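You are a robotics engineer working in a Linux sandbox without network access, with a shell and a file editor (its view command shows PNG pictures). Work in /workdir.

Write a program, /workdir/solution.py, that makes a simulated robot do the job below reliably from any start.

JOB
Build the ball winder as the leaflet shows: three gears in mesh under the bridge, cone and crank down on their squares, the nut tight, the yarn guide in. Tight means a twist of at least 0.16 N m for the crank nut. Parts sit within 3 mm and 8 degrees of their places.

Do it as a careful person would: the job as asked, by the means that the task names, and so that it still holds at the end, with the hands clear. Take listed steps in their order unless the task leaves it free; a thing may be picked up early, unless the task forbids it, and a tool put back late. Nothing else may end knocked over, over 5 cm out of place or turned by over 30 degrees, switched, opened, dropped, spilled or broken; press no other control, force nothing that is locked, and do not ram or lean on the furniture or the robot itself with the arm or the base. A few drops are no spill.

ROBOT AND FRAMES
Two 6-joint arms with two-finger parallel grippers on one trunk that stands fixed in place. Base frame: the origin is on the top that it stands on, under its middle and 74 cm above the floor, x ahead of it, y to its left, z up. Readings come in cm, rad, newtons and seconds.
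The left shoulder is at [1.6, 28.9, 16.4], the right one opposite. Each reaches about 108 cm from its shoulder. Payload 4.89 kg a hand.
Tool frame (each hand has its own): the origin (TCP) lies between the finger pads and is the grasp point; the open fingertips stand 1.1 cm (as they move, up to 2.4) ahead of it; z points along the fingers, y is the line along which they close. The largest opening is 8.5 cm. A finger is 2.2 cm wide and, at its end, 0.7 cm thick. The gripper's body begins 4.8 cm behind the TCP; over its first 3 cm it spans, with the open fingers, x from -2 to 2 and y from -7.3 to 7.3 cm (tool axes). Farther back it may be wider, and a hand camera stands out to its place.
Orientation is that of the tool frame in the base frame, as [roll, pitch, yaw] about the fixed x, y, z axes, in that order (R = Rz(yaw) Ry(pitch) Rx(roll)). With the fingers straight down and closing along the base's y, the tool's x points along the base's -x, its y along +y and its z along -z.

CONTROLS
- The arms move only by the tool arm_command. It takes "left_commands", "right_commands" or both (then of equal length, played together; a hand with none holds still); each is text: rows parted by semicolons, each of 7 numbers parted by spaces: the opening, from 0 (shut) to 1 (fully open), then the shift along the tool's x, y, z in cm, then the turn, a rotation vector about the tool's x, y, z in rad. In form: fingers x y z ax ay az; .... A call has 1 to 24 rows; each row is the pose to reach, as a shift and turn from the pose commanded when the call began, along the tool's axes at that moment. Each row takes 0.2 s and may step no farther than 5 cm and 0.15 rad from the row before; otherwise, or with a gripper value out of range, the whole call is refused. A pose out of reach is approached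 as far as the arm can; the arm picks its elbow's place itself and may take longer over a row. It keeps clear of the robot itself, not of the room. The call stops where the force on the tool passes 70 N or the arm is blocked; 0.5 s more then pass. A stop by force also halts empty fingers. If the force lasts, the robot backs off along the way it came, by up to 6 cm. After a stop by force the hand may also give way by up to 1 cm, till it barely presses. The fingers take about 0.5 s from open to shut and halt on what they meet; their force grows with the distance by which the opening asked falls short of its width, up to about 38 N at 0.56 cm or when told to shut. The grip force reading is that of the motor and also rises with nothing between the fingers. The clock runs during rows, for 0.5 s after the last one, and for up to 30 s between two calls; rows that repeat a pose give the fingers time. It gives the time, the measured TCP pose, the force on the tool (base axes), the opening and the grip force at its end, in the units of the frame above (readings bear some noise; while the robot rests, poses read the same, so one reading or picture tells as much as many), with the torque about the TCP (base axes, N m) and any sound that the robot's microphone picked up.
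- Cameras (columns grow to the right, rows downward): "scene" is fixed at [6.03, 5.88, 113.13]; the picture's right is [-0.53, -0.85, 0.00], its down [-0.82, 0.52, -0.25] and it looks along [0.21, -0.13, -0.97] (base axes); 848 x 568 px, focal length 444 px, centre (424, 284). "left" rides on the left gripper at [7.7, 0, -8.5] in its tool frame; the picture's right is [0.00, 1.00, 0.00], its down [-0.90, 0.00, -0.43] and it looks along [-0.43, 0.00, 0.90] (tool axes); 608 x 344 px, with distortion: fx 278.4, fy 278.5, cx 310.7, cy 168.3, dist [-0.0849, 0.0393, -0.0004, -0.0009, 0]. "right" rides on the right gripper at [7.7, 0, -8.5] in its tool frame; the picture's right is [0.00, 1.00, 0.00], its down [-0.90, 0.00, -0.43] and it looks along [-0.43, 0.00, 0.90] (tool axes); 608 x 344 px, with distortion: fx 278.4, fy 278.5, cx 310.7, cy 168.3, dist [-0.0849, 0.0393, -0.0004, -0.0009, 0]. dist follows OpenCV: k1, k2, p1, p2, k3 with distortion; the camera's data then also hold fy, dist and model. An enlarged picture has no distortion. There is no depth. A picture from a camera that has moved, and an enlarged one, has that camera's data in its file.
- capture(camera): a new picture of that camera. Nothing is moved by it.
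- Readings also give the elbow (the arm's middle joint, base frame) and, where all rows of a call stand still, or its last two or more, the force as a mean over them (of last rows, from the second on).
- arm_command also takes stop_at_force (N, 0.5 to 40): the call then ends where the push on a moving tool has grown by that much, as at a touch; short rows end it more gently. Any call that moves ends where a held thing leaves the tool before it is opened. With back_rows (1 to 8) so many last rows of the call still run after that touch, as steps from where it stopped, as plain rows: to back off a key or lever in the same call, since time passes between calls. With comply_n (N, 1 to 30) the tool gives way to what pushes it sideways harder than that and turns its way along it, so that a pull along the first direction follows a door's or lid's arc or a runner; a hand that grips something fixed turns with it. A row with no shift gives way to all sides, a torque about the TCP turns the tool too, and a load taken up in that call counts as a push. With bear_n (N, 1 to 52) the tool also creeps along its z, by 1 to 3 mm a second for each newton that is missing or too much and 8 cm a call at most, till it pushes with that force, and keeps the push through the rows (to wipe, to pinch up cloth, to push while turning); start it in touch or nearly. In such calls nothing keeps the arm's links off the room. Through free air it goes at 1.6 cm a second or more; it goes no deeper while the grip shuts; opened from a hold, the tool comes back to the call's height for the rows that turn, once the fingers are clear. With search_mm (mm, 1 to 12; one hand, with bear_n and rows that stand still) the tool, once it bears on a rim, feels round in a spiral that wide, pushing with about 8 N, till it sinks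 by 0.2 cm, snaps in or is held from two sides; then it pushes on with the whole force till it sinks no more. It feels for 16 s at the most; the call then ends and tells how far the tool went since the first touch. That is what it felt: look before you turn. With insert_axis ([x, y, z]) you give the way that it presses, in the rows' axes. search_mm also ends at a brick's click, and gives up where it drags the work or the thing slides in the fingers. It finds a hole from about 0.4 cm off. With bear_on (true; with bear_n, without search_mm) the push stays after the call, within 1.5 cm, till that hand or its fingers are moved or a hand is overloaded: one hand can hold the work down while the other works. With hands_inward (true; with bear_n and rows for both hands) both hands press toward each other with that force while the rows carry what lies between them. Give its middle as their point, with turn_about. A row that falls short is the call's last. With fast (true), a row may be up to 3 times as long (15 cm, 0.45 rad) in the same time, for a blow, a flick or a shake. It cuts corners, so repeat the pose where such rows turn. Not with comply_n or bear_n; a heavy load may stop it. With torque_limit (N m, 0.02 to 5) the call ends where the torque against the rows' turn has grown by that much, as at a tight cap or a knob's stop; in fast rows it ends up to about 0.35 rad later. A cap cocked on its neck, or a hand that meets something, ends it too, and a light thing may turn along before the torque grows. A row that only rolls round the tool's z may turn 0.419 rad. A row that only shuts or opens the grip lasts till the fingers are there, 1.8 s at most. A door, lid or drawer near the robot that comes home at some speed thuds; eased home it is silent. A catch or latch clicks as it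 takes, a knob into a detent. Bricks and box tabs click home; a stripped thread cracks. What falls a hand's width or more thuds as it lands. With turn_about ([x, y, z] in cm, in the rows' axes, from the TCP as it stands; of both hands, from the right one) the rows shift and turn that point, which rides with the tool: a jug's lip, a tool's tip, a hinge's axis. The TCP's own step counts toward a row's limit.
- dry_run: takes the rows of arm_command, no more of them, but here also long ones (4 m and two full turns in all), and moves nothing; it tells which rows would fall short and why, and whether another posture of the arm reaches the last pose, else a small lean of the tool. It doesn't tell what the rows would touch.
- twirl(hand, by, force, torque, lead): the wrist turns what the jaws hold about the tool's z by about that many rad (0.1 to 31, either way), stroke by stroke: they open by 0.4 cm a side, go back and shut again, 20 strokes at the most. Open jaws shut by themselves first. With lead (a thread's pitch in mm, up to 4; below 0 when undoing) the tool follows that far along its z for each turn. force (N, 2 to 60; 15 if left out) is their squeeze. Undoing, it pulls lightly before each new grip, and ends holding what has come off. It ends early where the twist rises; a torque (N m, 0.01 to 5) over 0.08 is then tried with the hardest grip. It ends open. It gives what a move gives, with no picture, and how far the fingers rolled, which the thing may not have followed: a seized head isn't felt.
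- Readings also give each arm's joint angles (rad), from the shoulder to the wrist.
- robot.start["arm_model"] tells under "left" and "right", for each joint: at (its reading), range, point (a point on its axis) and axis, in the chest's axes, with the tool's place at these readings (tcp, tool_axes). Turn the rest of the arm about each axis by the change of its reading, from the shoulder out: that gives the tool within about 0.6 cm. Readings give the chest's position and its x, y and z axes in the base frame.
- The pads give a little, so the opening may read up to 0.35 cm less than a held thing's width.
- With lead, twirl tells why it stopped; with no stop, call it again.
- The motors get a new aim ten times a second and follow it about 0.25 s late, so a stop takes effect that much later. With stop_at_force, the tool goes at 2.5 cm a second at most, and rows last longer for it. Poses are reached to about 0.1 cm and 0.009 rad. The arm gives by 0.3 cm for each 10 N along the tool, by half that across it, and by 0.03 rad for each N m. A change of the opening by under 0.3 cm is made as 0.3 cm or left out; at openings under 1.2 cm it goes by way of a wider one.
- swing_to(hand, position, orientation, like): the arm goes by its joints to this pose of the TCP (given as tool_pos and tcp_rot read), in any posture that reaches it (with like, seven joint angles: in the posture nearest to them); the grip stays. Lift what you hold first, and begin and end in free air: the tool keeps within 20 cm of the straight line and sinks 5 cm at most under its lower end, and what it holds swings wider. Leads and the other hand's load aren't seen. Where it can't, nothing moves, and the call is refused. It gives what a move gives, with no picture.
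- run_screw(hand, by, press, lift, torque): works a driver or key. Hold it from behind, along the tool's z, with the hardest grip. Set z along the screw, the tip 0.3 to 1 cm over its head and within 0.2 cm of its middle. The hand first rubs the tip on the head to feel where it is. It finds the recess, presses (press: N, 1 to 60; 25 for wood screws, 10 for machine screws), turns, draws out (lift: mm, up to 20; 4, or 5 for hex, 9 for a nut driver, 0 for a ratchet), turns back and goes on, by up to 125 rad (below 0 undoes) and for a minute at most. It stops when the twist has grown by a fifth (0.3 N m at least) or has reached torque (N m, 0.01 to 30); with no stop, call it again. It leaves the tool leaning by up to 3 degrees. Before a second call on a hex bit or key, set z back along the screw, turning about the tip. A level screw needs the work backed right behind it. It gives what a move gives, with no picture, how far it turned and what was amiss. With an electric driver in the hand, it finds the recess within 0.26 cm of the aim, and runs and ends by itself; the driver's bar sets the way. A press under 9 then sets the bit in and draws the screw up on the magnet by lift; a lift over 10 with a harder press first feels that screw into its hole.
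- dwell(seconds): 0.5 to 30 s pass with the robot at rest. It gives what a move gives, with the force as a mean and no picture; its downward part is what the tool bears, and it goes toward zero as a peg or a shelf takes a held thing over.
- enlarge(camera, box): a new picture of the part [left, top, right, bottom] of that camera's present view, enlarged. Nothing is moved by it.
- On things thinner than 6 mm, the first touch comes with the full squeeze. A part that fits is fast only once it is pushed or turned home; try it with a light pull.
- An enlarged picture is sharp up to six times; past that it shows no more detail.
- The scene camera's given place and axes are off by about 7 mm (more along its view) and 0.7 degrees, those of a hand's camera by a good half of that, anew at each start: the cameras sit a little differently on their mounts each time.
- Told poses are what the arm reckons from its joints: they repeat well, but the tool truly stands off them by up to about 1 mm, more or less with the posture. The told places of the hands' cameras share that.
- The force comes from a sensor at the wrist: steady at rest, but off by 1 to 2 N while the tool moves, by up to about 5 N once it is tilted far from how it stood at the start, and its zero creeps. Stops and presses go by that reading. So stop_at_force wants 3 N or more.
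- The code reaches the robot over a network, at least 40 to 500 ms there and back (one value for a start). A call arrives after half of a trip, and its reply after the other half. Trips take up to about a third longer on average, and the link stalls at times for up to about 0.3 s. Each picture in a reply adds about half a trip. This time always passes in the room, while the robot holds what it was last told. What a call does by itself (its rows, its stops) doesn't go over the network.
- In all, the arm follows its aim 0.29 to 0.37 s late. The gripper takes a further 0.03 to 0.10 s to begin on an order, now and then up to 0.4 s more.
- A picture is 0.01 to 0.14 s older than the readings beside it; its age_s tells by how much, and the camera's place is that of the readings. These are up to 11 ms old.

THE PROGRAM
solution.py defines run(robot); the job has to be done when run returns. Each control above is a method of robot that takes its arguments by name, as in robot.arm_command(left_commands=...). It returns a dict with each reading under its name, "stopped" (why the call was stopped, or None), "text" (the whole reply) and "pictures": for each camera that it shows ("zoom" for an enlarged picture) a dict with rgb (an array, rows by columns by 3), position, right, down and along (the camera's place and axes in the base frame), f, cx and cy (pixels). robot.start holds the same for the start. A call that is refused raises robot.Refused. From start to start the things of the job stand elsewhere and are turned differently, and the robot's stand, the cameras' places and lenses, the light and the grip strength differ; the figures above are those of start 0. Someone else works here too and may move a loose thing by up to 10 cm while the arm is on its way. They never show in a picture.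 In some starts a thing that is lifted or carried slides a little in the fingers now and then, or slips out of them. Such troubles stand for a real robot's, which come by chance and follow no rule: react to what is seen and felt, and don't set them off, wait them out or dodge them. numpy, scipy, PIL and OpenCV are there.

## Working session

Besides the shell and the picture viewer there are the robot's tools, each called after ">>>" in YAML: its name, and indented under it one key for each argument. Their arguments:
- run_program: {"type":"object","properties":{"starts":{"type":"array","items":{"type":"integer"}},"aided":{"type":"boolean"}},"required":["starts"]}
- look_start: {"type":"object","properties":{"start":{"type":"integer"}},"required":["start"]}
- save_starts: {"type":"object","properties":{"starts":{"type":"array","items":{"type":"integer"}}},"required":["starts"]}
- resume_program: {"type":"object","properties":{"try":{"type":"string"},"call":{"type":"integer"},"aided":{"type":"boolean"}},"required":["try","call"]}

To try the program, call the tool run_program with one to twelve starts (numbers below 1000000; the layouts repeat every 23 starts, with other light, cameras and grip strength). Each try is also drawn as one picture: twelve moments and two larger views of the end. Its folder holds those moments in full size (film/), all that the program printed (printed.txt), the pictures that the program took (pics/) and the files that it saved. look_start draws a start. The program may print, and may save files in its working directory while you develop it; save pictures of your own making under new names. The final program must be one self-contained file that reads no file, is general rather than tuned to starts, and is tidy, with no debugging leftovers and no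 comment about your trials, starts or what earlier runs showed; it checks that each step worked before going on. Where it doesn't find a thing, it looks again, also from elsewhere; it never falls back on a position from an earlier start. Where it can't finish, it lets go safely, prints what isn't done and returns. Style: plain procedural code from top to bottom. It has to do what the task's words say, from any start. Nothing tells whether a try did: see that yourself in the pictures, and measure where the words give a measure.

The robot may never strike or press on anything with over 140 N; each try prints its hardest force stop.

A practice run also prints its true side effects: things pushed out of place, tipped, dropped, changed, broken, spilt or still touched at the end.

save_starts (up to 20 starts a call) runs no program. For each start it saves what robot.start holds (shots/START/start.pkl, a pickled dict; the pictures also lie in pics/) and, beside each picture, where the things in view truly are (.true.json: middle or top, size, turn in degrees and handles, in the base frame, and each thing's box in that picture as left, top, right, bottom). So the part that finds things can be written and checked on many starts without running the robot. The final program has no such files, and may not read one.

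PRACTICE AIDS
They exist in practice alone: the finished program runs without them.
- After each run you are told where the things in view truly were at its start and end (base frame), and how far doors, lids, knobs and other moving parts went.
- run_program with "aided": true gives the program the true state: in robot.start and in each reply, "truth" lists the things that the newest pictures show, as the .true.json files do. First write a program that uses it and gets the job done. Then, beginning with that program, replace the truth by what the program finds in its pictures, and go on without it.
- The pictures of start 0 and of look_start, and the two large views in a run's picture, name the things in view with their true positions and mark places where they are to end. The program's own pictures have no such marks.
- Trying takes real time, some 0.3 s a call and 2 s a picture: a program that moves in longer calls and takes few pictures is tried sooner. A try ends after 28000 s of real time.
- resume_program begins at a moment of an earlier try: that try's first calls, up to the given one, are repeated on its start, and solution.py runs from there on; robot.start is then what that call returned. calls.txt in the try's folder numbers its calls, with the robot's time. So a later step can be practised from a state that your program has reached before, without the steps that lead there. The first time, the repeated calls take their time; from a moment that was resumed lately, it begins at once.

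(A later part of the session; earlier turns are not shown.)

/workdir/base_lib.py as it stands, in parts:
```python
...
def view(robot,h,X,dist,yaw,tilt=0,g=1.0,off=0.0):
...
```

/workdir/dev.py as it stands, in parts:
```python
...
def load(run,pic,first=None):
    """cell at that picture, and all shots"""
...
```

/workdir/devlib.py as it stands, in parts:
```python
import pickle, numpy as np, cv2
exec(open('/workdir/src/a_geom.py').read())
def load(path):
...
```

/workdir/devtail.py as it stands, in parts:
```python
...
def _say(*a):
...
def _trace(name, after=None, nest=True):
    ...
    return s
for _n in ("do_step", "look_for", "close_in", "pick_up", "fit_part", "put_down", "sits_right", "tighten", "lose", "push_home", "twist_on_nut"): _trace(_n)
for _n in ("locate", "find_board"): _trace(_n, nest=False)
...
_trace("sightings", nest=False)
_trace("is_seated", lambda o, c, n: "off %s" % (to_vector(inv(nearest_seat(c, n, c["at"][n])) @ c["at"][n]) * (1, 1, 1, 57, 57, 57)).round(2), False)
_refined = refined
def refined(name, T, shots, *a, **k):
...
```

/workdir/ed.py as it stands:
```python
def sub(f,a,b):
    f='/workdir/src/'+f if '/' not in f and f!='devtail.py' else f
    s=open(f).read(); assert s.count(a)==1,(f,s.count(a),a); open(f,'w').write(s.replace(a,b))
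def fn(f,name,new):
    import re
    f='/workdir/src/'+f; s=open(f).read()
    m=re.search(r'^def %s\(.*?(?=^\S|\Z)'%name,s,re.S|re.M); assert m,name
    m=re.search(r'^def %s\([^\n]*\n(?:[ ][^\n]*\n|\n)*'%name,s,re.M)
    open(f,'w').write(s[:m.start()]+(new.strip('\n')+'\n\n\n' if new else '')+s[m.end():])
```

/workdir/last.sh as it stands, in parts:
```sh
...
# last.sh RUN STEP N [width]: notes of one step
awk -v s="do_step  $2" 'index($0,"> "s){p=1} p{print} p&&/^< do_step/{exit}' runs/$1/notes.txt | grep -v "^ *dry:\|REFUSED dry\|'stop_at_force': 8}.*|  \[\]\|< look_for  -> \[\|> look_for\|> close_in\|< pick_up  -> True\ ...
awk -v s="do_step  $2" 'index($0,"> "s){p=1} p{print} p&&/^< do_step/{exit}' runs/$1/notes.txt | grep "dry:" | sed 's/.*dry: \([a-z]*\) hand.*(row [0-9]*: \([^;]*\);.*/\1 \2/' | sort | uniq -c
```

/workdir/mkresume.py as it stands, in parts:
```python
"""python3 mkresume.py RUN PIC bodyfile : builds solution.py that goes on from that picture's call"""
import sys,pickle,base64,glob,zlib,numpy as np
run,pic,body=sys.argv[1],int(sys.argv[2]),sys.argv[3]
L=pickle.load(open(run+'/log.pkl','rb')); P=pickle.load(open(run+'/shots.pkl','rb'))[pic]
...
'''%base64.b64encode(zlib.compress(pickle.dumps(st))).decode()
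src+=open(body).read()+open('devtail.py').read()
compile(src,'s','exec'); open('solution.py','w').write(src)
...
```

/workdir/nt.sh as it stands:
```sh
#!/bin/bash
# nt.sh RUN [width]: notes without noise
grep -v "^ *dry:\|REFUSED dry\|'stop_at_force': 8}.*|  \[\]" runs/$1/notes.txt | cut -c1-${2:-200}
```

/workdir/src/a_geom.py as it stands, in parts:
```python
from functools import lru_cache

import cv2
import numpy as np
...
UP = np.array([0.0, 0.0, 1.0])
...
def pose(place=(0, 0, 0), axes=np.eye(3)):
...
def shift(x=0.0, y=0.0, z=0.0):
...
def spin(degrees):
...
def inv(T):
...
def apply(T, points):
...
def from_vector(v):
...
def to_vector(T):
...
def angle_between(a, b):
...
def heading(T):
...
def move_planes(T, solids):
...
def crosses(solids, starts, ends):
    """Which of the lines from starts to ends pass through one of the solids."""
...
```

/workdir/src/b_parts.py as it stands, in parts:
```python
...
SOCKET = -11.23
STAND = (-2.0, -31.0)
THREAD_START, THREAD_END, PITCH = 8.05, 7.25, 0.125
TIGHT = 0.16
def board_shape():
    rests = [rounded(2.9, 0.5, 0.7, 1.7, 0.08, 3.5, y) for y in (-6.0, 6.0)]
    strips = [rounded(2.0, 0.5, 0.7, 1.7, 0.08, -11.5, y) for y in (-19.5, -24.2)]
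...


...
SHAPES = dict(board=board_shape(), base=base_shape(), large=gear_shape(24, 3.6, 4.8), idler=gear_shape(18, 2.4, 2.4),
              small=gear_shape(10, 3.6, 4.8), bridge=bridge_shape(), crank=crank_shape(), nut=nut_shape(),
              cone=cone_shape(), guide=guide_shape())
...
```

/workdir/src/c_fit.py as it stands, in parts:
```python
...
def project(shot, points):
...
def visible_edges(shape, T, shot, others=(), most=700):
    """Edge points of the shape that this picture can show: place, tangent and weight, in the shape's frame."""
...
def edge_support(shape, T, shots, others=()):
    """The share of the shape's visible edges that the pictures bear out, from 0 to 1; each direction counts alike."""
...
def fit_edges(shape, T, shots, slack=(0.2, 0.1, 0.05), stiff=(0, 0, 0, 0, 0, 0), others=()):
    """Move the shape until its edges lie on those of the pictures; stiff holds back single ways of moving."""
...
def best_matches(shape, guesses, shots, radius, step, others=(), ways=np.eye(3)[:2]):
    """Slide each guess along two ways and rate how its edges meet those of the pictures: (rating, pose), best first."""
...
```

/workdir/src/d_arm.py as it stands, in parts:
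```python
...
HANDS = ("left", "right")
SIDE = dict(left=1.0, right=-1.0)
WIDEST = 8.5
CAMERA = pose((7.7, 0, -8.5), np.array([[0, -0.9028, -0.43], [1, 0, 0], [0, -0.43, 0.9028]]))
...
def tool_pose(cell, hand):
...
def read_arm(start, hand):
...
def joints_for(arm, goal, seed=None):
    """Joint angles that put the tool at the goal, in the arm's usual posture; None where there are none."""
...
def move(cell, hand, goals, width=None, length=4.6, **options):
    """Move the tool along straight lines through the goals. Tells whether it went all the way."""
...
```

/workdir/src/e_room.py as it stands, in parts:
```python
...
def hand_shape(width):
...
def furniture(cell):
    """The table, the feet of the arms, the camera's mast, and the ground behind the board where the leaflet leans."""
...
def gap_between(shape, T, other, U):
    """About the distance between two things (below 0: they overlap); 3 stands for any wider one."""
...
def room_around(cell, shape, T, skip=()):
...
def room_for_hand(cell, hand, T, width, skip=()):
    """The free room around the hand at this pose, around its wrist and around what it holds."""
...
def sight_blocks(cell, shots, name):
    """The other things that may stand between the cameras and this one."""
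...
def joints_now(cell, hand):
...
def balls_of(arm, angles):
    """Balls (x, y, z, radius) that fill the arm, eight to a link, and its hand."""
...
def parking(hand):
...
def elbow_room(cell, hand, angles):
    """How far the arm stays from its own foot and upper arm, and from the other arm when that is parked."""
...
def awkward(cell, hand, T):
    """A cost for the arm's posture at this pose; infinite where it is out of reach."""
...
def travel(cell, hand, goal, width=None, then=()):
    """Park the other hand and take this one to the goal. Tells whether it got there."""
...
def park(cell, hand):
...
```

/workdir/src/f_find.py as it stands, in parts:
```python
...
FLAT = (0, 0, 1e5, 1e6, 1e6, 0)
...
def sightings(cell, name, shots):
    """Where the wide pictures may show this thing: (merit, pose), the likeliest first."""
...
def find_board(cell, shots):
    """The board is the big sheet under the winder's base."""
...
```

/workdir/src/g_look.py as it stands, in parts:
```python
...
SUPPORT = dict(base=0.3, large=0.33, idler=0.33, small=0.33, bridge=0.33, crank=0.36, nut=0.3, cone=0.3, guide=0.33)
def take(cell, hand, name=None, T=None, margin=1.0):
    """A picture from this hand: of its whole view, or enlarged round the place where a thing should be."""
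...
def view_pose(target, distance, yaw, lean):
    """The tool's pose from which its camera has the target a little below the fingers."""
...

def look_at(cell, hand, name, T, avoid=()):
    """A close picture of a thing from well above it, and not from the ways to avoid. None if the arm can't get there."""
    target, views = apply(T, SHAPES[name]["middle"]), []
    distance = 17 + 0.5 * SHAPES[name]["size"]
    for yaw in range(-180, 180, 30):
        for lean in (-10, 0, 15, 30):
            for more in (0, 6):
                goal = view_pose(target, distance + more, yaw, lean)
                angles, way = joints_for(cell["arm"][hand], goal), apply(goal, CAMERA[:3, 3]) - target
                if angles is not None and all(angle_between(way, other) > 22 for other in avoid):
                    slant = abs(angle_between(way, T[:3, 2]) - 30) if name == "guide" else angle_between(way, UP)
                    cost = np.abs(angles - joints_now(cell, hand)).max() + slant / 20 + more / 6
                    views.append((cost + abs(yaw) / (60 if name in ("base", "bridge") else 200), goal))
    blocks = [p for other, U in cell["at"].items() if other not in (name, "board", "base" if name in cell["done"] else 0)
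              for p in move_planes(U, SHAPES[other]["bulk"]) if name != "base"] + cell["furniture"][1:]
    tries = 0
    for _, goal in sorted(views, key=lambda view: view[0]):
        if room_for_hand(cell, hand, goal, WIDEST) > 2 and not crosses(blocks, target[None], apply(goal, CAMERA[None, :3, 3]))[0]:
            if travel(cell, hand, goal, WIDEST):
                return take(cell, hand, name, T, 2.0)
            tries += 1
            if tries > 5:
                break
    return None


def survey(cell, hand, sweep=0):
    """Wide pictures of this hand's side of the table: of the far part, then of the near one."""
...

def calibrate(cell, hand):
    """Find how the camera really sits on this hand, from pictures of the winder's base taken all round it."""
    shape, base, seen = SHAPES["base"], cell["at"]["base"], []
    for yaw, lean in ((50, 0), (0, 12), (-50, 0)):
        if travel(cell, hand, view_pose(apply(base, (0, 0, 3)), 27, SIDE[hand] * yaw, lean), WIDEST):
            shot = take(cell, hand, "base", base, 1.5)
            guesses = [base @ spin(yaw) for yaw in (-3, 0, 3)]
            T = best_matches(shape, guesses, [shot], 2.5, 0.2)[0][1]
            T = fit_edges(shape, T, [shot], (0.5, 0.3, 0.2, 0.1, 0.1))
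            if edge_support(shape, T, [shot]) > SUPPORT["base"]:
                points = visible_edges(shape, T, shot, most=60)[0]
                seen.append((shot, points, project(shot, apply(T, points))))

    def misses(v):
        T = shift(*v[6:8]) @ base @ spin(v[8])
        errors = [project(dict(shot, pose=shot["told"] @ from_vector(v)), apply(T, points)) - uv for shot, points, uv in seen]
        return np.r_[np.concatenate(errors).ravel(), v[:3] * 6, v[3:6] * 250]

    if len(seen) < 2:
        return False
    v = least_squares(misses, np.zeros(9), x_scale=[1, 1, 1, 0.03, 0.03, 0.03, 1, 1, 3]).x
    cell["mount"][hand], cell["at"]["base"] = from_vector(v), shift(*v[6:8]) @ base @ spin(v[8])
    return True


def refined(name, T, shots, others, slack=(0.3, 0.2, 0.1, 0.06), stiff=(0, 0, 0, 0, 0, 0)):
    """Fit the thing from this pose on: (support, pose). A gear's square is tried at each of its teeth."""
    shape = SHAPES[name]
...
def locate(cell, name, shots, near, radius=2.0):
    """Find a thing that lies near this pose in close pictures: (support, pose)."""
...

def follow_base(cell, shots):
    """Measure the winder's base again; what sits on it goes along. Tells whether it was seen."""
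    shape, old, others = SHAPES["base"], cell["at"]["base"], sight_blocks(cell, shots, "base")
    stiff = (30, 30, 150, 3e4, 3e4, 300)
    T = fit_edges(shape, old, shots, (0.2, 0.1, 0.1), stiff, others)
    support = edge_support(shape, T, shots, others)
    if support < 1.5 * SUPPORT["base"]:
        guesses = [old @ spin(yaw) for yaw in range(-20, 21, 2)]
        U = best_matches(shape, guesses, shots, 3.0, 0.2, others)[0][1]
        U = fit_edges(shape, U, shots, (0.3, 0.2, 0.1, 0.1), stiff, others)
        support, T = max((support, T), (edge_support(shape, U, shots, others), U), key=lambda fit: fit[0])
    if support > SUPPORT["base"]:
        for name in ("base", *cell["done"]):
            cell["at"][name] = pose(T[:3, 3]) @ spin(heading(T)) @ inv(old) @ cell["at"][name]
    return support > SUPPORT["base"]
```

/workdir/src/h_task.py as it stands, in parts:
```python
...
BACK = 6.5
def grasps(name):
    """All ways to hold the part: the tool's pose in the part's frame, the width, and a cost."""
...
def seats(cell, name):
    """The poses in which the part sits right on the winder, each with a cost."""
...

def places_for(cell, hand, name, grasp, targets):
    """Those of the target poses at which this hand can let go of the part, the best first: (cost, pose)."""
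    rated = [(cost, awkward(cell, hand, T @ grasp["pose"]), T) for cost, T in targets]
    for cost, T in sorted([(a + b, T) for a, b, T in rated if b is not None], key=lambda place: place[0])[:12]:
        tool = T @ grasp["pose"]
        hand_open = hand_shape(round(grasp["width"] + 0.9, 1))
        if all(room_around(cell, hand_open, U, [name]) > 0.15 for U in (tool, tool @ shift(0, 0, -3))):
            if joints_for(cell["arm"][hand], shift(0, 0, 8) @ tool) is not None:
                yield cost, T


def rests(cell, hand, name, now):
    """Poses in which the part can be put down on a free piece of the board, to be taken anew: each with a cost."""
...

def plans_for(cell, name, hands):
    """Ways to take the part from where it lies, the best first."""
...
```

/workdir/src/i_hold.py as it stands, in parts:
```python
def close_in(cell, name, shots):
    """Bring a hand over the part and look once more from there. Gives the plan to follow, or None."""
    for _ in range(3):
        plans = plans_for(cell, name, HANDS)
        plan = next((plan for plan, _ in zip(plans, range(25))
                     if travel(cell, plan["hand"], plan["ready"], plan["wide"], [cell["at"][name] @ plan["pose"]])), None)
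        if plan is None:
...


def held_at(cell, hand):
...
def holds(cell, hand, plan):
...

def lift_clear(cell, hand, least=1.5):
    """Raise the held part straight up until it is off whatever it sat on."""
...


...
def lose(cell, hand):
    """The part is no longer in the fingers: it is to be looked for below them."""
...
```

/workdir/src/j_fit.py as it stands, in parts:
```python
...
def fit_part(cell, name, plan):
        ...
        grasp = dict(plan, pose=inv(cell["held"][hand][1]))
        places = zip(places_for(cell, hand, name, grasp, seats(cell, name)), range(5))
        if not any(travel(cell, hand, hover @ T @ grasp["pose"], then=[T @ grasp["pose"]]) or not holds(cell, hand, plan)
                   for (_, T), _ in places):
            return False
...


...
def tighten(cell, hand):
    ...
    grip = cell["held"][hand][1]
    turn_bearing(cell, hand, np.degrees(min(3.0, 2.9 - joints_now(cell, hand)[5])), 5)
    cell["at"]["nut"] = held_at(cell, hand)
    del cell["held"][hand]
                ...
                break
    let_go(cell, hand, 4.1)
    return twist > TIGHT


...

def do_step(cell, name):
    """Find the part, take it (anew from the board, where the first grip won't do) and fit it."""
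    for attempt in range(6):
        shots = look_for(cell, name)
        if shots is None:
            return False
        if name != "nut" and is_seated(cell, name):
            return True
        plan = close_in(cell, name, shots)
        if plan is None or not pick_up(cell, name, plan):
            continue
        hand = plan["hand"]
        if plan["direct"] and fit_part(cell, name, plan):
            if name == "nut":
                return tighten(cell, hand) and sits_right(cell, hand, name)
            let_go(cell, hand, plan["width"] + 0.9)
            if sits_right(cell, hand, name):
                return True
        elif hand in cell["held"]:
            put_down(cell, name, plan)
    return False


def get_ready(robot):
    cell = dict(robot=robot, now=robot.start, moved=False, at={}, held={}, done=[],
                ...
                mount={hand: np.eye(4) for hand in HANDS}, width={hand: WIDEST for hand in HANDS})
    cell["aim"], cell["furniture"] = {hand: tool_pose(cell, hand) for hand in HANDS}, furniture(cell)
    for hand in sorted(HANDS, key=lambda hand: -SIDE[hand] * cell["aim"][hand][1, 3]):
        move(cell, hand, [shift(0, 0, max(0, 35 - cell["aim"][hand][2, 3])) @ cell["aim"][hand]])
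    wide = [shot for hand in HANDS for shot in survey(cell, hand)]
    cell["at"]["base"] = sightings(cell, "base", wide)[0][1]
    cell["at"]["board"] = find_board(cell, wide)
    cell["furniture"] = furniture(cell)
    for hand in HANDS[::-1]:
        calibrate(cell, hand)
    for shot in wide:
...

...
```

```bash
cd /workdir && python3 - <<'E'
from ed import *
fn('g_look.py','look_at','''
def look_at(cell, hand, name, T, avoid=()):
    """A close picture of a thing from well above it, and not from the ways to avoid. None if the arm can't get there."""
    target, views = apply(T, SHAPES[name]["middle"]), []
    distance = 17 + 0.5 * SHAPES[name]["size"]
    for yaw, lean, more in product(range(-180, 180, 30), (-25, -10, 0, 15, 30, 45), (0, 6)):
        goal = view_pose(target, distance + more, yaw, lean)
        angles, way = joints_for(cell["arm"][hand], goal), apply(goal, CAMERA[:3, 3]) - target
        if angles is not None and all(angle_between(way, other) > 22 for other in avoid):
            slant = abs(angle_between(way, T[:3, 2]) - 30) if name == "guide" else angle_between(way, UP)
            cost = np.abs(angles - joints_now(cell, hand)).max() + slant / 20 + more / 6
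            views.append((cost + abs(yaw) / (60 if name in ("base", "bridge") else 200), goal, angles))
    blocks = [planes for other, U in cell["at"].items() if other not in (name, "board", "base")
              for planes in move_planes(U, SHAPES[other]["bulk"]) if name != "base"] + cell["furniture"][1:]
    tries = 0
    for _, goal, angles in sorted(views, key=lambda view: view[0]):
        eye = apply(goal, CAMERA[:3, 3])
        arms = np.vstack([balls_of(cell["arm"][hand], angles)[:24], cell["parked"][HANDS[hand == "left"]]])
        free = (cdist(np.linspace(target, eye, 12), arms[:, :3]) - arms[:, 3]).min() > 1.5
        if (tries < 6 and free and elbow_room(cell, hand, angles) > 2.5 and room_for_hand(cell, hand, goal, WIDEST) > 2
                and not crosses(blocks, target[None], eye[None])[0]):
            if travel(cell, hand, goal, WIDEST):
                return take(cell, hand, name, T, 2.0)
            tries += 1
    return None
''')
sub('a_geom.py','from functools import lru_cache\n','from functools import lru_cache\nfrom itertools import islice, product\n')
fn('g_look.py','calibrate','''
def calibrate(cell, hand):
    """Find how the camera really sits on this hand, and which way round the winder's base stands, from pictures of
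    the base taken all round it. Tells whether they agree."""
    shape, rough, shots, trials = SHAPES["base"], cell["at"]["base"], [], []
    for yaw, lean in ((50, 0), (0, 12), (-50, 0)):
        if travel(cell, hand, view_pose(apply(rough, (0, 0, 3)), 27, SIDE[hand] * yaw, lean), WIDEST):
            shots.append(take(cell, hand, "base", rough, 1.5))
    for base in (rough, rough @ spin(180)):
        seen, total = [], 0.0
        for shot in shots:
            T = best_matches(shape, [base @ spin(yaw) for yaw in (-3, 0, 3)], [shot], 2.5, 0.2)[0][1]
            T = fit_edges(shape, T, [shot], (0.5, 0.3, 0.2, 0.1, 0.1))
            support, points = edge_support(shape, T, [shot]), visible_edges(shape, T, shot, most=60)[0]
            if support > SUPPORT["base"]:
                seen.append((shot, points, project(shot, apply(T, points))))
                total += support
        trials.append((total, base, seen))
    _, base, seen = max(trials, key=lambda trial: trial[0])
    if len(seen) < 2:
        return False
    fit = least_squares(camera_misses, np.zeros(9), x_scale=[1, 1, 1, 0.03, 0.03, 0.03, 1, 1, 3], args=(base, seen))
    if np.sqrt(np.mean(fit.fun ** 2)) > 1.5:
        return False
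    cell["mount"][hand], cell["at"]["base"] = from_vector(fit.x), shift(*fit.x[6:8]) @ base @ spin(fit.x[8])
    return True
''')
sub('g_look.py','def calibrate(cell, hand):','''def camera_misses(v, base, seen):
    """By how many pixels the base is missed if the camera sits off by v[:6] and the base stands off by v[6:]."""
    T = shift(*v[6:8]) @ base @ spin(v[8])
    misses = [project(dict(shot, pose=shot["told"] @ from_vector(v)), apply(T, points)) - uv for shot, points, uv in seen]
    return np.r_[np.concatenate(misses).ravel(), v[:3] * 6, v[3:6] * 250]


def calibrate(cell, hand):''')
fn('g_look.py','look_for','''
def confirm(cell, name, near):
    """Look at a place from close by, from a second way too if in doubt. Gives the pictures if the thing is there."""
    first, second = sorted(HANDS, key=lambda hand: -SIDE[hand] * near[1, 3])
    shots, support, T = [], 0.0, near
    for _ in range(2):
        ways = [shot["pose"][:3, 3] - apply(near, SHAPES[name]["middle"]) for shot in shots]
        shot = look_at(cell, first, name, near, ways) or look_at(cell, second, name, near, ways)
        if shot is None:
            break
        shots.append(shot)
        support, T = locate(cell, name, shots, near)
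        if not 0.6 < support / SUPPORT[name] < 1.3:
            break
    if support < SUPPORT[name]:
        return None
    cell["at"][name] = T
    return shots


def look_for(cell, name):
    """Find the thing where it was last seen, or else search the table for it. Gives close pictures of it, or None."""
    last = cell["at"].pop(name, None)
    shots = None if last is None else confirm(cell, name, last)
    for sweep in range(3):
        if shots:
            break
        wide = [shot for hand in HANDS for shot in survey(cell, hand, sweep)]
        places = sightings(cell, name, wide)
        if last is not None:
            places.sort(key=lambda place: -place[0] / (15 + np.linalg.norm(place[1][:2, 3] - last[:2, 3])))
        shots = next(filter(None, (confirm(cell, name, T) for _, T in places[:3])), None)
    return shots
''')
fn('g_look.py','follow_base','''
def follow_base(cell, shots):
    """Measure the winder's base again; what sits on it goes along. Tells whether it was seen."""
    shape, old, others = SHAPES["base"], cell["at"]["base"], sight_blocks(cell, shots, "base")
    stiff = (30, 30, 150, 3e4, 3e4, 300)
    T = fit_edges(shape, old, shots, (0.2, 0.1, 0.1), stiff, others)
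    support = edge_support(shape, T, shots, others)
    for radius, step in ((3.0, 0.2), (11.0, 0.35)):
        if support < 1.3 * SUPPORT["base"]:
            guesses = [old @ spin(yaw) for yaw in range(-30, 31, 2)]
            U = best_matches(shape, guesses, shots, radius, step, others)[0][1]
            U = fit_edges(shape, U, shots, (0.4, 0.2, 0.1, 0.1), stiff, others)
            support, T = max((support, T), (edge_support(shape, U, shots, others), U), key=lambda fit: fit[0])
    if support > SUPPORT["base"]:
        for name in ("base", *cell["done"]):
            cell["at"][name] = pose(T[:3, 3]) @ spin(heading(T)) @ inv(old) @ cell["at"][name]
    return support > SUPPORT["base"]
''')
fn('h_task.py','places_for','''
def places_for(cell, hand, name, grasp, targets):
    """Those of the target poses at which this hand can let go of the part, the best first: (cost, pose)."""
    rated = sorted([(cost + awkward(cell, hand, T @ grasp["pose"]), T) for cost, T in targets], key=lambda place: place[0])
    hand_open = hand_shape(round(grasp["width"] + 0.9, 1))
    for cost, T in rated[:12]:
        tool = T @ grasp["pose"]
        if (cost < np.inf and all(room_around(cell, hand_open, tool @ shift(0, 0, -back), [name]) > 0.15 for back in (0, 3))
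                and awkward(cell, hand, shift(0, 0, 8) @ tool) < np.inf):
            yield cost, T
''')
fn('h_task.py','plans_for','''
def worked_out(cell, name, hand, grasp, targets):
    """The plan for taking the part with this grasp, with what it costs besides the grasp; None if there is no room."""
    now, width = cell["at"][name], grasp["width"]
    tool = now @ grasp["pose"]
    ready = tool @ shift(0, 0, -BACK)
    if gap_between(hand_shape(round(width + 0.4, 1)), tool, SHAPES[name], now) < 0:
        return None
    postures = [awkward(cell, hand, T) for T in (tool, ready, shift(0, 0, 3.5) @ tool)]
    openings = []
    for extra in (1.8, 0.9) if max(postures) < np.inf else ():
        hand_open = hand_shape(round(width + extra, 1))
        rooms = [room_around(cell, hand_open, tool @ shift(0, 0, -back), [name]) for back in (0, 0.7, 2.5, 4.5)]
        if rooms[0] > 0.12 and min(rooms[1:]) > 0.2:
            openings.append((4 * max(0, 0.8 - min(rooms[1:])) + 1.8 - extra, width + extra))
    wide = [w for w in (min(WIDEST, width + 4), width + 1.8)
            if openings and room_around(cell, hand_shape(round(w, 1)), ready) > 0.7]
    for direct in (True, False)[not grasp["fits"]:] if wide else ():
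        for cost, _ in places_for(cell, hand, name, grasp, targets[direct]):
            cost += max(postures) - postures[0] + min(openings)[0] + 8 * (grasp["fits"] and not direct)
            return dict(grasp, hand=hand, direct=direct, wide=wide[0], opening=min(openings)[1], ready=ready, cost=cost)
    return None


def plans_for(cell, name):
    """Ways to take the part from where it lies, the best first; those like one already tried come later."""
    now, rated, waiting = cell["at"][name], [], []
    for hand, grasp in product(HANDS, grasps(name)):
        tool = now @ grasp["pose"]
        if tool[2, 2] < -0.4:
            tried = sum(np.all(np.abs(to_vector(inv(T) @ tool)) < (3, 3, 3, 0.3, 0.3, 0.3)) for T in cell["tried"])
            cost = awkward(cell, hand, tool) + grasp["cost"] + max(0, -SIDE[hand] * now[1, 3] / 8) + 2 * tried
            rated += [(cost, hand, grasp)] if cost < np.inf else []
    targets = {hand: (rests(cell, hand, name, now), seats(cell, name)) for hand in HANDS}
    for cost, hand, grasp in sorted(rated, key=lambda option: option[0]):
        while waiting and waiting[0]["cost"] <= cost + 1.0:
            yield waiting.pop(0)
        plan = worked_out(cell, name, hand, grasp, targets[hand])
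        if plan:
            waiting = sorted([*waiting, dict(plan, cost=plan["cost"] + cost)], key=lambda other: other["cost"])
    yield from waiting
''')
sub('i_hold.py','''        plans = plans_for(cell, name, HANDS)
        plan = next((plan for plan, _ in zip(plans, range(25))
''','''        plan = next((plan for plan in islice(plans_for(cell, name), 25)
''')
fn('i_hold.py','pick_up','''
def take_hold(cell, name, plan):
    """Bring the fingers round the part and close them. Tells whether it is between them."""
    hand, tool = plan["hand"], cell["at"][name] @ plan["pose"]
    cell["tried"].append(tool)
    move(cell, hand, [tool @ shift(0, 0, 1.5 - BACK)], plan["opening"])
    if move(cell, hand, [tool], length=0.5, stop_at_force=8):
        move(cell, hand, [tool], 0.0)
        if holds(cell, hand, plan):
            cell["held"][hand] = (name, inv(plan["pose"]))
            del cell["at"][name]
            return True
    let_go(cell, hand, plan["opening"])
    return False
''')
fn('i_hold.py','lift_clear','''
def lift(cell, name, plan):
    """Raise the held part straight up until it is off whatever it sat on. Tells whether it is still held."""
    hand = plan["hand"]
    shape, T, least = SHAPES[name], held_at(cell, hand), 2.0 if name == "guide" else 1.5
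    under = [(SHAPES[other], U) for other, U in cell["at"].items()
             if other != "board" and gap_between(shape, T, SHAPES[other], U) < 0.1]
    if under:
        clear = (z for z in np.arange(least, 9, 0.5) if all(gap_between(shape, shift(0, 0, z) @ T, *u) > 0.5 for u in under))
        slide(cell, hand, next(clear, 9), 25)
    else:
        move(cell, hand, [shift(0, 0, least + 1) @ cell["aim"][hand]], length=0.8)
    return holds(cell, hand, plan) or lose(cell, hand)
''')
sub('j_fit.py','''        places = zip(places_for(cell, hand, name, grasp, seats(cell, name)), range(5))
''','''        places = islice(places_for(cell, hand, name, grasp, seats(cell, name)), 5)
''')
sub('j_fit.py','for (_, T), _ in places)','for _, T in places)')
sub('j_fit.py','''    turn_bearing(cell, hand, np.degrees(min(3.0, 2.9 - joints_now(cell, hand)[5])), 5)
''','''    if held_at(cell, hand)[2, 3] > THREAD_START - 0.2:
        turn_bearing(cell, hand, np.degrees(min(3.0, 2.9 - joints_now(cell, hand)[5])), 5)
''')
fn('j_fit.py','is_seated','''
def is_seated(cell, name, slack=0.27):
    """Whether the part is on its seat, give or take the slack in height."""
    T = cell["at"][name]
    seat = nearest_seat(cell, name, T) @ shift(0, 0, THREAD_END - THREAD_START if name == "nut" else 0)
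    off = np.abs(to_vector(inv(seat) @ T))
    turned = name != "large" and off[5] > np.radians(9)
    return off[:2].max() < 0.27 and off[2] < slack and np.linalg.norm(off[3:5]) < np.radians(7) and not turned
''')
fn('j_fit.py','do_step','''
def do_step(cell, name):
    """Find the part, take it (anew from the board, where the first grip won't do) and fit it."""
    for _ in range(8):
        shots = look_for(cell, name)
        if shots is None:
            return False
        if name != "nut" and is_seated(cell, name):
            return True
        on_thread = name == "nut" and is_seated(cell, name, 1.0)
        plan = close_in(cell, name, shots)
        if plan is None or not take_hold(cell, name, plan):
            continue
        hand = plan["hand"]
        if on_thread or (lift(cell, name, plan) and plan["direct"] and fit_part(cell, name, plan)):
            firm = name != "nut" or tighten(cell, hand)
            let_go(cell, hand, plan["width"] + (1.3 if name == "nut" else 0.9))
            if sits_right(cell, hand, name) and firm:
                return True
        elif hand in cell["held"]:
            put_down(cell, name, plan)
    return False
''')
sub('j_fit.py','''    let_go(cell, hand, 4.1)
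    return twist > TIGHT''','''    return twist > TIGHT''')
s=open('src/j_fit.py').read(); s=s[:s.index('def get_ready')]
open('src/j_fit.py','w').write(s)
open('src/k_run.py','w').write('''# ---------------------------------------------------------------- the job

def new_cell(robot):
    """All that the program knows: readings, where things are, what the hands hold, and which steps are done."""
    cell = dict(robot=robot, now=robot.start, moved=False, at={}, held={}, done=[], tried=[],
                arm={hand: read_arm(robot.start, hand) for hand in HANDS},
                mount={hand: np.eye(4) for hand in HANDS}, width={hand: WIDEST for hand in HANDS})
    cell["aim"], cell["furniture"] = {hand: tool_pose(cell, hand) for hand in HANDS}, furniture(cell)
    cell["parked"] = {hand: balls_of(arm, joints_for(arm, parking(hand))) for hand, arm in cell["arm"].items()}
    return cell


def find_things(cell):
    """Look over the table, measure the winder's base and the cameras, and note where the parts seem to lie."""
    for hand in HANDS:
        move(cell, hand, [shift(0, 0, max(0, 35 - cell["aim"][hand][2, 3])) @ cell["aim"][hand]])
    for sweep in range(4):
        cell["at"] = {}
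        wide = [shot for hand in HANDS for shot in survey(cell, hand, sweep)]
        places = [T for merit, T in sightings(cell, "base", wide) if merit > 0.1]
        if places:
            cell["at"]["base"] = places[0]
            cell["at"]["board"] = find_board(cell, wide)
            cell["furniture"] = furniture(cell)
            if all(calibrate(cell, hand) for hand in HANDS[::-1]):
                break
    else:
        return False
    for shot in wide:
        shot["pose"] = shot["told"] @ cell["mount"][shot["hand"]]
    board = fit_edges(SHAPES["board"], cell["at"]["board"], wide, (0.8, 0.4), FLAT, cell["furniture"][1:])
    cell["at"].update(board=board, guide=board @ shift(*STAND, 1.3) @ spin(90), bridge=board @ shift(*RESTS, 1.7))
    for name in ("large", "idler", "small", "cone", "nut", "crank"):
        for _, T in sightings(cell, name, wide)[:1]:
            cell["at"][name] = T
    return True


def still_seated(cell, name):
    """Look once more at a part that was fitted."""
    shot = look_at(cell, "right", name, cell["at"][name]) or look_at(cell, "left", name, cell["at"][name])
    if shot is None:
        return False
    support, cell["at"][name] = refined(name, cell["at"][name], [shot], sight_blocks(cell, [shot], name))
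    return support > SUPPORT[name] and is_seated(cell, name)


def build(cell):
    """Fit the parts in the leaflet's order and check the uppermost ones again. Gives the steps that are not done."""
    for name in STEPS:
        if not do_step(cell, name):
            return STEPS[STEPS.index(name):]
        cell["done"].append(name)
    return [name for name in ("crank", "cone", "guide") if not still_seated(cell, name)]


def run(robot):
    cell = new_cell(robot)
    missing = build(cell) if find_things(cell) else STEPS
    for hand in HANDS:
        park(cell, hand)
    print("Not done: " + ", ".join(missing) if missing else "The winder is built.")
''')
sub('b_parts.py','STAND = (-2.0, -31.0)','STAND, RESTS = (-2.0, -31.0), (3.5, 0.0)')
sub('b_parts.py','0.08, 3.5, y) for y','0.08, RESTS[0], y) for y')
sub('devtail.py','"close_in", "pick_up", "fit_part"','"close_in", "take_hold", "lift", "fit_part"')
sub('devtail.py','_trace("is_seated", lambda o, c, n:','_trace("is_seated", lambda o, c, n, *a:')
sub('devtail.py','''_refined = refined''','''_lsq = least_squares
def least_squares(*a, **k):
    out = _lsq(*a, **k); _say("cal rms %.2f" % np.sqrt(np.mean(out.fun ** 2)), ["%.2f" % edge_support(SHAPES["base"], k["args"][0] if 0 else shift(*out.x[6:8]) @ k["args"][0] @ spin(out.x[8]), [dict(s[0], pose=s[0]["told"] @ from_vector(out.x))]) for s in k["args"][1]]); return out
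_refined = refined''')
s=open('dev.py').read()
s=s.replace('''    cell["aim"], cell["furniture"] = {hand: tool_pose(cell, hand) for hand in HANDS}, furniture(cell)
''','''    cell["aim"], cell["furniture"] = {hand: tool_pose(cell, hand) for hand in HANDS}, furniture(cell)
    cell["parked"] = {hand: balls_of(arm, joints_for(arm, parking(hand))) for hand, arm in cell["arm"].items()}; cell["tried"]=[]
''')
open('dev.py','w').write(s)
s=open('mkresume.py').read()
s=s.replace('''furniture(cell)
    return cell
''','''furniture(cell)
    cell["parked"] = {hand: balls_of(arm, joints_for(arm, parking(hand))) for hand, arm in cell["arm"].items()}; cell["tried"]=[]
    return cell
def find_things(cell):
    global STEPS
    STEPS = STEPS[len(cell["done"]):]
    return True
new_cell = resumed
''').replace("src+=open(body).read()+","src+=(open(body).read() if body else '')+").replace("sys.argv[3]","(sys.argv+[''])[3]")
open('mkresume.py','w').write(s)
E
sed -i 's/< pick_up  -> True\\|> pick_up/< take_hold  -> True\\|> take_hold\\|< lift  -> True\\|> lift /' last.sh
./build.sh devtail.py
cat > t16.py <<'E'
from dev import *
for run,name in (('022_start1','nut'),('022_start5','nut'),('022_start11','crank')):
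    PP=pickle.load(open('runs/'+run+'/shots.pkl','rb'))
    k=[i for i,p in enumerate(PP) if p['what']==(name,)][1]
    cell,shots,L,PP=load('runs/'+run,k)
    t=time.time(); print(run,cell['at'][name][:3,3])
    for p in islice(plans_for(cell,name),4):
        T=cell['at'][name]@p['pose']; q=joints_for(cell['arm'][p['hand']],T)
        print('  ',p['hand'],p['direct'],round(p['cost'],1),T[:3,2].round(2),round(elbow_room(cell,p['hand'],q),1),q[2].round(2),'%.0fs'%(time.time()-t))
E
python3 t16.py
```

```text
022_start1 [ 23.687 -32.008   1.   ]
   left True 7.9 [ 0.01 -0.   -1.  ] 4.1 1.27 2s
   left True 8.8 [ 0.01 -0.   -1.  ] 4.1 1.27 2s
   left True 8.3 [ 0.01 -0.   -1.  ] 3.5 1.27 2s
   left True 8.8 [ 0.01 -0.   -1.  ] 3.4 1.27 2s
022_start5 [ 24.836 -28.714   1.02 ]
   left False 15.0 [ 0.  0. -1.] 4.1 1.38 4s
   left False 15.2 [ 0.  0. -1.] 3.9 1.38 5s
   right False 15.7 [ 0.  0. -1.] 3.3 2.79 5s
   right False 17.6 [ 0.  0. -1.] 2.0 2.79 7s
022_start11 [ 15.484 -35.117  -0.056]
   right False 18.0 [-0.61 -0.25 -0.76] 4.5 2.63 3s
   right False 18.4 [-0.65 -0.09 -0.76] 4.7 2.62 3s
   right False 19.6 [-0.65  0.08 -0.76] 3.9 2.63 3s
   right False 19.8 [-0.77  0.1  -0.63] 4.7 2.55 3s
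```

>>> run_program:
  starts: [1,18,5,11,16,20]
  aided: true

```text
start 1: the program ran to its end; ended at 659 s after 355 calls; force stops 0; side effects: none; picture: runs/023_start1/film.png
truly, at the start (base frame, cm): large gear middle [23.3, 23.1, 3.3], turned -158.0 degrees; idler gear middle [34.2, 34.5, 2.1], turned -52.0 degrees; small gear middle [40.3, 3.4, 3.3], turned -161.0 degrees; gear bridge middle [34.2, -3.0, 2.2], turned -90.0 degrees; winding cone middle [33.6, -21.2, 4.9], turned -78.0 degrees; winder crank middle [11.8, -7.8, 2.2], turned 62.0 degrees; yarn guide middle [28.7, -34.0, 6.5], turned -90.0 degrees; crank nut middle [23.7, -32.0, 1.9], turned 77.0 degrees; ball winder leaflet middle [58.5, -3.0, 13.3], turned -90.0 degrees; winder project board middle [30.7, -3.0, 1.4], turned -90.0 degrees
truly, at the end (base frame, cm): large gear middle [22.5, 3.3, 4.7], turned 144.0 degrees; idler gear middle [22.6, -3.1, 3.5], turned -67.0 degrees; small gear middle [22.6, -7.3, 4.7], turned 134.0 degrees; gear bridge middle [22.6, -1.1, 5.4], turned -90.0 degrees; winding cone middle [22.6, -7.3, 9.9], turned -44.0 degrees; winder crank middle [20.6, 4.7, 8.0], turned 145.0 degrees; yarn guide middle [22.7, -14.1, 7.7], turned 1.0 degrees; crank nut middle [22.5, 3.3, 8.1], turned -101.0 degrees
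Not done: crank
cpu 46 s, pictures 73

start 18: the program ran to its end; ended at 655 s after 319 calls; force stops 0; side effects: none; picture: runs/023_start18/film.png
truly, at the start (base frame, cm): large gear middle [28.3, 38.9, 3.3], turned -74.0 degrees; idler gear middle [43.0, 29.7, 2.1], turned -81.0 degrees; small gear middle [47.5, -2.6, 3.3], turned 27.0 degrees; gear bridge middle [39.2, 2.0, 2.2], turned -90.0 degrees; winding cone middle [42.5, -17.1, 4.9], turned -153.0 degrees; winder crank middle [28.1, -39.6, 3.1], turned 87.0 degrees; yarn guide middle [33.7, -29.0, 6.5], turned -90.0 degrees; crank nut middle [29.4, -27.2, 1.9], turned -104.0 degrees; ball winder leaflet middle [63.5, 2.0, 13.3], turned -90.0 degrees; winder project board middle [35.7, 2.0, 1.4], turned -90.0 degrees
truly, at the end (base frame, cm): large gear middle [27.7, 8.2, 4.7], turned -90.0 degrees; idler gear middle [27.7, 1.8, 3.5], turned -119.0 degrees; small gear middle [27.7, -2.4, 4.7], turned 51.0 degrees; gear bridge middle [27.7, 3.8, 5.4], turned -90.0 degrees; winding cone middle [27.7, -2.4, 9.9], turned -128.0 degrees; winder crank middle [25.3, 8.1, 8.0], turned -180.0 degrees; yarn guide middle [27.7, -9.2, 7.7], turned -180.0 degrees; crank nut middle [27.6, 8.2, 8.1], turned -57.0 degrees
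Not done: crank, guide
cpu 62 s, pictures 67

start 5: the program ran to its end; ended at 646 s after 332 calls; force stops 0; side effects: none; picture: runs/023_start5/film.png
truly, at the start (base frame, cm): large gear middle [20.1, 37.1, 3.3], turned 142.0 degrees; idler gear middle [32.3, 38.7, 2.1], turned -126.0 degrees; small gear middle [33.6, 17.4, 3.3], turned -118.0 degrees; gear bridge middle [34.2, 2.0, 2.2], turned -90.0 degrees; winding cone middle [37.8, -15.8, 4.9], turned -95.0 degrees; winder crank middle [10.7, -24.3, 2.2], turned 32.0 degrees; yarn guide middle [28.7, -29.0, 6.5], turned -90.0 degrees; crank nut middle [24.9, -28.7, 1.9], turned -117.0 degrees; ball winder leaflet middle [58.1, 0.6, 13.3], turned -89.0 degrees; winder project board middle [30.7, 2.0, 1.4], turned -90.0 degrees; winder base middle [22.7, 2.0, 4.7], turned -90.0 degrees
truly, at the end (base frame, cm): large gear middle [22.6, 8.3, 4.7], turned 91.0 degrees; idler gear middle [22.6, 1.9, 3.5], turned 160.0 degrees; gear bridge middle [22.6, 3.9, 5.4], turned -89.0 degrees; winding cone middle [22.7, -2.4, 9.9], turned -75.0 degrees; winder crank middle [20.2, 8.2, 8.0], turned -180.0 degrees; yarn guide middle [22.7, -9.2, 7.7], turned 1.0 degrees; crank nut middle [22.6, 8.3, 8.1], turned 12.0 degrees
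The winder is built.
cpu 47 s, pictures 70

start 11: the program ran to its end; ended at 633 s after 345 calls; force stops 0; side effects: none; picture: runs/023_start11/film.png
truly, at the start (base frame, cm): large gear middle [17.2, 18.6, 3.0], turned 1.0 degrees; idler gear middle [36.4, 28.4, 2.1], turned -61.0 degrees; small gear middle [44.3, 14.1, 3.3], turned -21.0 degrees; gear bridge middle [39.2, -3.0, 2.2], turned -90.0 degrees; winding cone middle [45.3, -24.1, 4.9], turned -173.0 degrees; yarn guide middle [33.7, -34.0, 6.5], turned -90.0 degrees; crank nut middle [13.1, -1.2, 1.0], turned 77.0 degrees; ball winder leaflet middle [63.5, -3.0, 13.3], turned -90.0 degrees; winder project board middle [35.7, -3.0, 1.4], turned -90.0 degrees
truly, at the end (base frame, cm): large gear middle [27.6, 3.3, 4.7], turned 0.0 degrees; idler gear middle [27.6, -3.1, 3.5], turned -99.0 degrees; gear bridge middle [27.6, -1.1, 5.4], turned -89.0 degrees; winding cone middle [27.7, -7.3, 9.9], turned -151.0 degrees; winder crank middle [25.2, 3.3, 8.0], turned 180.0 degrees; yarn guide middle [27.7, -14.1, 7.7], turned 0.0 degrees; crank nut middle [27.6, 3.3, 8.1], turned -146.0 degrees
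Not done: guide
cpu 63 s, pictures 73

start 16: the program ran to its end; ended at 593 s after 323 calls; force stops 0; side effects: none; picture: runs/023_start16/film.png
truly, at the start (base frame, cm): large gear middle [17.8, 22.6, 3.0], turned -175.0 degrees; idler gear middle [38.6, 39.9, 2.1], turned -176.0 degrees; small gear middle [49.0, 2.0, 3.3], turned 119.0 degrees; gear bridge middle [39.2, 2.0, 2.2], turned -90.0 degrees; winding cone middle [43.3, -18.1, 4.9], turned 139.0 degrees; winder crank middle [15.6, -8.8, 2.2], turned -27.0 degrees; yarn guide middle [33.7, -29.0, 6.5], turned -90.0 degrees; crank nut middle [24.4, -14.1, 1.9], turned -70.0 degrees; ball winder leaflet middle [63.5, 2.0, 13.3], turned -90.0 degrees; winder project board middle [35.7, 2.0, 1.4], turned -90.0 degrees; winder base middle [27.7, 2.0, 4.7], turned -90.0 degrees
truly, at the end (base frame, cm): large gear middle [27.6, 8.2, 4.7], turned 142.0 degrees; idler gear middle [27.7, 1.8, 3.5], turned 176.0 degrees; small gear middle [27.7, -2.4, 4.7], turned -13.0 degrees; gear bridge middle [27.6, 3.8, 5.4], turned -90.0 degrees; winding cone middle [27.7, -2.4, 9.9], turned 164.0 degrees; winder crank middle [25.7, 9.6, 8.0], turned 142.0 degrees; yarn guide middle [27.7, -9.2, 7.7], turned 1.0 degrees; crank nut middle [27.6, 8.2, 8.1], turned -79.0 degrees
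Not done: crank, guide
cpu 40 s, pictures 67

start 20: the program ran to its end; ended at 755 s after 485 calls; force stops 0; side effects: none; picture: runs/023_start20/film.png
truly, at the start (base frame, cm): large gear middle [22.5, 39.7, 3.3], turned -90.0 degrees; idler gear middle [38.4, 31.6, 2.1], turned -65.0 degrees; small gear middle [42.1, 12.0, 3.3], turned 170.0 degrees; gear bridge middle [34.2, 2.0, 2.2], turned -90.0 degrees; winding cone middle [29.8, -16.9, 4.9], turned 99.0 degrees; winder crank middle [12.9, 0.5, 2.7], turned 103.0 degrees; yarn guide middle [28.7, -29.0, 6.5], turned -90.0 degrees; ball winder leaflet middle [58.5, 2.0, 13.3], turned -90.0 degrees; winder project board middle [30.7, 2.0, 1.4], turned -90.0 degrees; winder base middle [22.7, 2.0, 4.7], turned -90.0 degrees
truly, at the end (base frame, cm): large gear middle [22.7, 8.2, 4.7], turned -90.0 degrees; idler gear middle [22.7, 1.8, 3.5], turned -120.0 degrees; small gear middle [22.7, -2.4, 4.7], turned 127.0 degrees; gear bridge middle [22.7, 3.8, 5.4], turned -90.0 degrees; winding cone middle [29.8, -16.9, 4.9], turned 99.0 degrees; winder crank middle [20.3, 8.2, 8.0], turned -180.0 degrees; yarn guide middle [28.7, -29.0, 6.5], turned -90.0 degrees; crank nut middle [19.7, -31.1, 1.9], turned 146.0 degrees
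Not done: nut, cone, guide
cpu 149 s, pictures 82
```

```bash
cd /workdir; for s in 1 18 11 16; do ./nt.sh 023_start$s 150 | tail -6 | grep -v cone; done; grep -h "cal rms" runs/023_*/notes.txt | tr -d "'[]" | tr '\n' ';'; ./last.sh 023_start20 nut 30
```

```text
< do_step  -> True  
refined crank [pic70] 0.12 (22.29 3.15 5.77 h-179.9 t6.4) by [0.01 0.06 0.  ] [-5.33  8.54 -0.5 ]
refined guide [pic72] 0.67 (22.63 -14.11 2.63 h-179.7 t0.7) by [-0.03 -0.   -0.03] [ 0.07 -0.08 -0.57]
= is_seated  guide -> True off [ 0.01 -0.03  0.1  -0.03  0.74 -0.19] 
refined crank [pic64] 0.60 (27.79 8.11 6.52 h-180.0 t8.6) by [ 0.04 -0.12  0.23] [ 0.73 -3.78 -0.38]
= is_seated  crank -> False off [-0.13  0.06  0.54 -0.6   8.55 -0.21] 
refined guide [pic66] 0.61 (27.60 -9.18 2.01 h1.1 t0.7) by [-0.14  0.11 -0.58] [-0.38 -0.08  1.11]
= is_seated  guide -> False off [-0.09  0.09 -0.5  -0.36 -0.55  1.02] 
refined crank [pic70] 0.74 (27.69 3.24 6.09 h179.9 t2.7) by [ 0.08 -0.05  0.17] [ 0.21  2.94 -0.4 ]
= is_seated  crank -> True off [-0.12  0.03  0.1  -0.2   2.69 -0.51] 
refined guide [pic72] 0.54 (27.68 -14.16 1.83 h-178.3 t2.1) by [-0.19  0.09 -0.74] [-1.06 -1.21  2.14]
= is_seated  guide -> False off [ 0.06 -0.03 -0.7   1.08  1.78  1.1 ] 
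< do_step  -> True  
refined crank [pic64] 0.16 (27.74 8.08 5.56 h179.7 t7.6) by [-0.05 -0.02 -0.63] [-0.1  -1.79 -0.58]
refined guide [pic66] 0.62 (27.49 -9.21 2.01 h-178.3 t0.5) by [-0.24  0.1  -0.57] [-0.24 -0.02  0.54]
= is_seated  guide -> False off [ 0.25 -0.11 -0.49  0.21  0.47  1.18] 
cal rms 0.24 0.68, 0.75, 0.67;cal rms 0.22 0.74, 0.80, 0.77;cal rms 0.32 0.69, 0.78, 0.72;cal rms 0.26 0.71, 0.79, 0.70;cal rms 0.23 0.67, 0.80, 0.70;cal rms 0.21 0.71, 0.81, 0.72;cal rms 0.35 0.70, 0.80, 0.73;cal rms 0.22 0.74, 0.81, 0.71;cal rms 0.29 0.76, 0.79, 0.74;cal rms 0.12 0.75, 0.83, 0.76;cal rms 0.22 0.74, 0.82, 0.74;cal rms 0.22 0.66, 0.77, 0.70;> do_step nut #278 t=467
 = locate nut [pic58] (16.40 -34.15 0.90 h11.2 t0.0) -> [0.74 (16.57 -34.09 1.04 h11.0 t0.3)] 
 refined nut [pic58 pic59] 0.63 (16.61 -34.07 0.90 h11.1 t0.9) by [ 0.03 0.01 -0.13] [ 0.36 -1.11 0.13]
 < close_in -> plan[right direct=False cost=17.6 w=4.6/6.8 G=(0.68 0.68 2.88 h45.0 t40.0)] (4s)
 #288 t=487 {stop_at_force: 8} [17.08, -33.3, 3.84] F [0.5, 0.9, 0.4] M [-0.09, 0.08, -0.01] w 4.59 | [head pan, tilt: [0.171, 1.141]]
 > put_down nut plan[right direct=False cost=17.6 w=4.6/6.8 G=(0.68 0.68 2.88 h45.0 t40.0)] #290 t=491
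 refined nut [pic60] 0.74 (16.66 -34.14 3.51 h11.3 t1.0) by [ 0.06 -0.04 0.11] [-0.53 -0.09 0.41]
 #295 t=497 {stop_at_force: 5} [20.0, -30.15, 3.81] F [0.5, -0.2, 0.5] M [-0.03, 0.09, -0.06] w 2.77 | row 10 (right hand) [head pan, tilt: [0.171, 1.141]]
 < put_down -> None 
 = locate nut [pic61] (19.82 -31.08 1.03 h30.2 t0.2) -> [0.82 (19.79 -31.15 1.04 h7.6 t0.4)] 
 = is_seated nut 1.00 -> False off [ -8.14 -38.59 -6.99 -0.16 -0.4 -0. ] 
 refined nut [pic61 pic62] 0.78 (19.78 -31.14 1.01 h7.5 t0.4) by [-0.01 0.01 -0.03] [ 0.2 0.07 -0.03]
 < close_in -> plan[right direct=False cost=15.2 w=4.6/6.8 G=(0.49 0.49 3.11 h45.0 t20.0)] (3s)
 #307 t=519 {stop_at_force: 8} [20.2, -30.57, 4.15] F [0.1, 0.7, 0.6] M [-0.07, 0.01, 0.01] w 4.62 | [head pan, tilt: [0.171, 1.141]]
 > put_down nut plan[right direct=False cost=15.2 w=4.6/6.8 G=(0.49 0.49 3.11 h45.0 t20.0)] #309 t=522
 refined nut [pic63] 0.57 (19.79 -31.18 3.47 h7.0 t0.5) by [ 0.02 -0.09 -0.02] [-0.37 -0.09 -0.73]
 #314 t=528 {stop_at_force: 5} [20.3, -30.48, 4.13] F [0.3, 1.0, 0.5] M [-0.12, 0.03, 0.01] w 2.74 | row 10 (right hand) [head pan, tilt: [0.171, 1.141]]
 < put_down -> None 
 = locate nut [pic64] (19.83 -31.07 1.00 h0.3 t0.3) -> [0.82 (19.83 -31.06 1.03 h0.5 t0.4)] 
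 = is_seated nut 1.00 -> False off [ -3.28 -39.21 -7. -0.13 -0.36 -0. ] 
 refined nut [pic64 pic65] 0.80 (19.82 -31.07 1.04 h0.5 t0.4) by [-0. 0. 0.01] [-0.14 0.09 -0.01]
 < close_in -> plan[right direct=False cost=17.1 w=4.6/6.8 G=(0.49 0.49 3.11 h45.0 t20.0)] (4s)
 #326 t=549 {stop_at_force: 8} [20.27, -30.5, 4.12] F [0.5, 0.0, 0.2] M [0.0, 0.09, -0.04] w 4.62 | [head pan, tilt: [0.171, 1.141]]
 > put_down nut plan[right direct=False cost=17.1 w=4.6/6.8 G=(0.49 0.49 3.11 h45.0 t20.0)] #328 t=552
 refined nut [pic66] 0.59 (19.85 -31.14 3.54 h-0.2 t0.4) by [ 0.05 -0.07 0. ] [-0.08 0.02 -0.56]
 #333 t=558 {stop_at_force: 5} [20.28, -30.47, 4.14] F [0.0, 0.6, 1.2] M [-0.05, -0.03, -0.01] w 2.77 | row 10 (right hand) [head pan, tilt: [0.171, 1.141]]
 < put_down -> None 
 = locate nut [pic67] (19.86 -31.05 1.03 h-0.2 t0.5) -> [0.82 (19.82 -31.06 1.01 h-0.1 t0.4)] 
 = is_seated nut 1.00 -> False off [ -2.9 -39.24 -7.02 -0.13 -0.36 0. ] 
 refined nut [pic67 pic68] 0.67 (19.79 -31.04 0.94 h0.1 t0.3) by [-0.02 0.01 -0.06] [0.19 0.67 0.18]
     24     dry: right hand would fall short: row 1, 2, 3, 4, 5, 6, 7, 8, 9, 10, 11, 12, 13, 14, 15, 16, 17, 18, 19, 20, 21, 22, 23, 24 (row 1: the arm would meet the 
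     27     dry: right hand would fall short: row 2, 3, 4, 5, 6, 7, 8, 9, 10, 11, 12, 13, 14, 15, 16, 17, 18, 19, 20, 21, 22, 23, 24 (row 2: the arm would meet the rob
```

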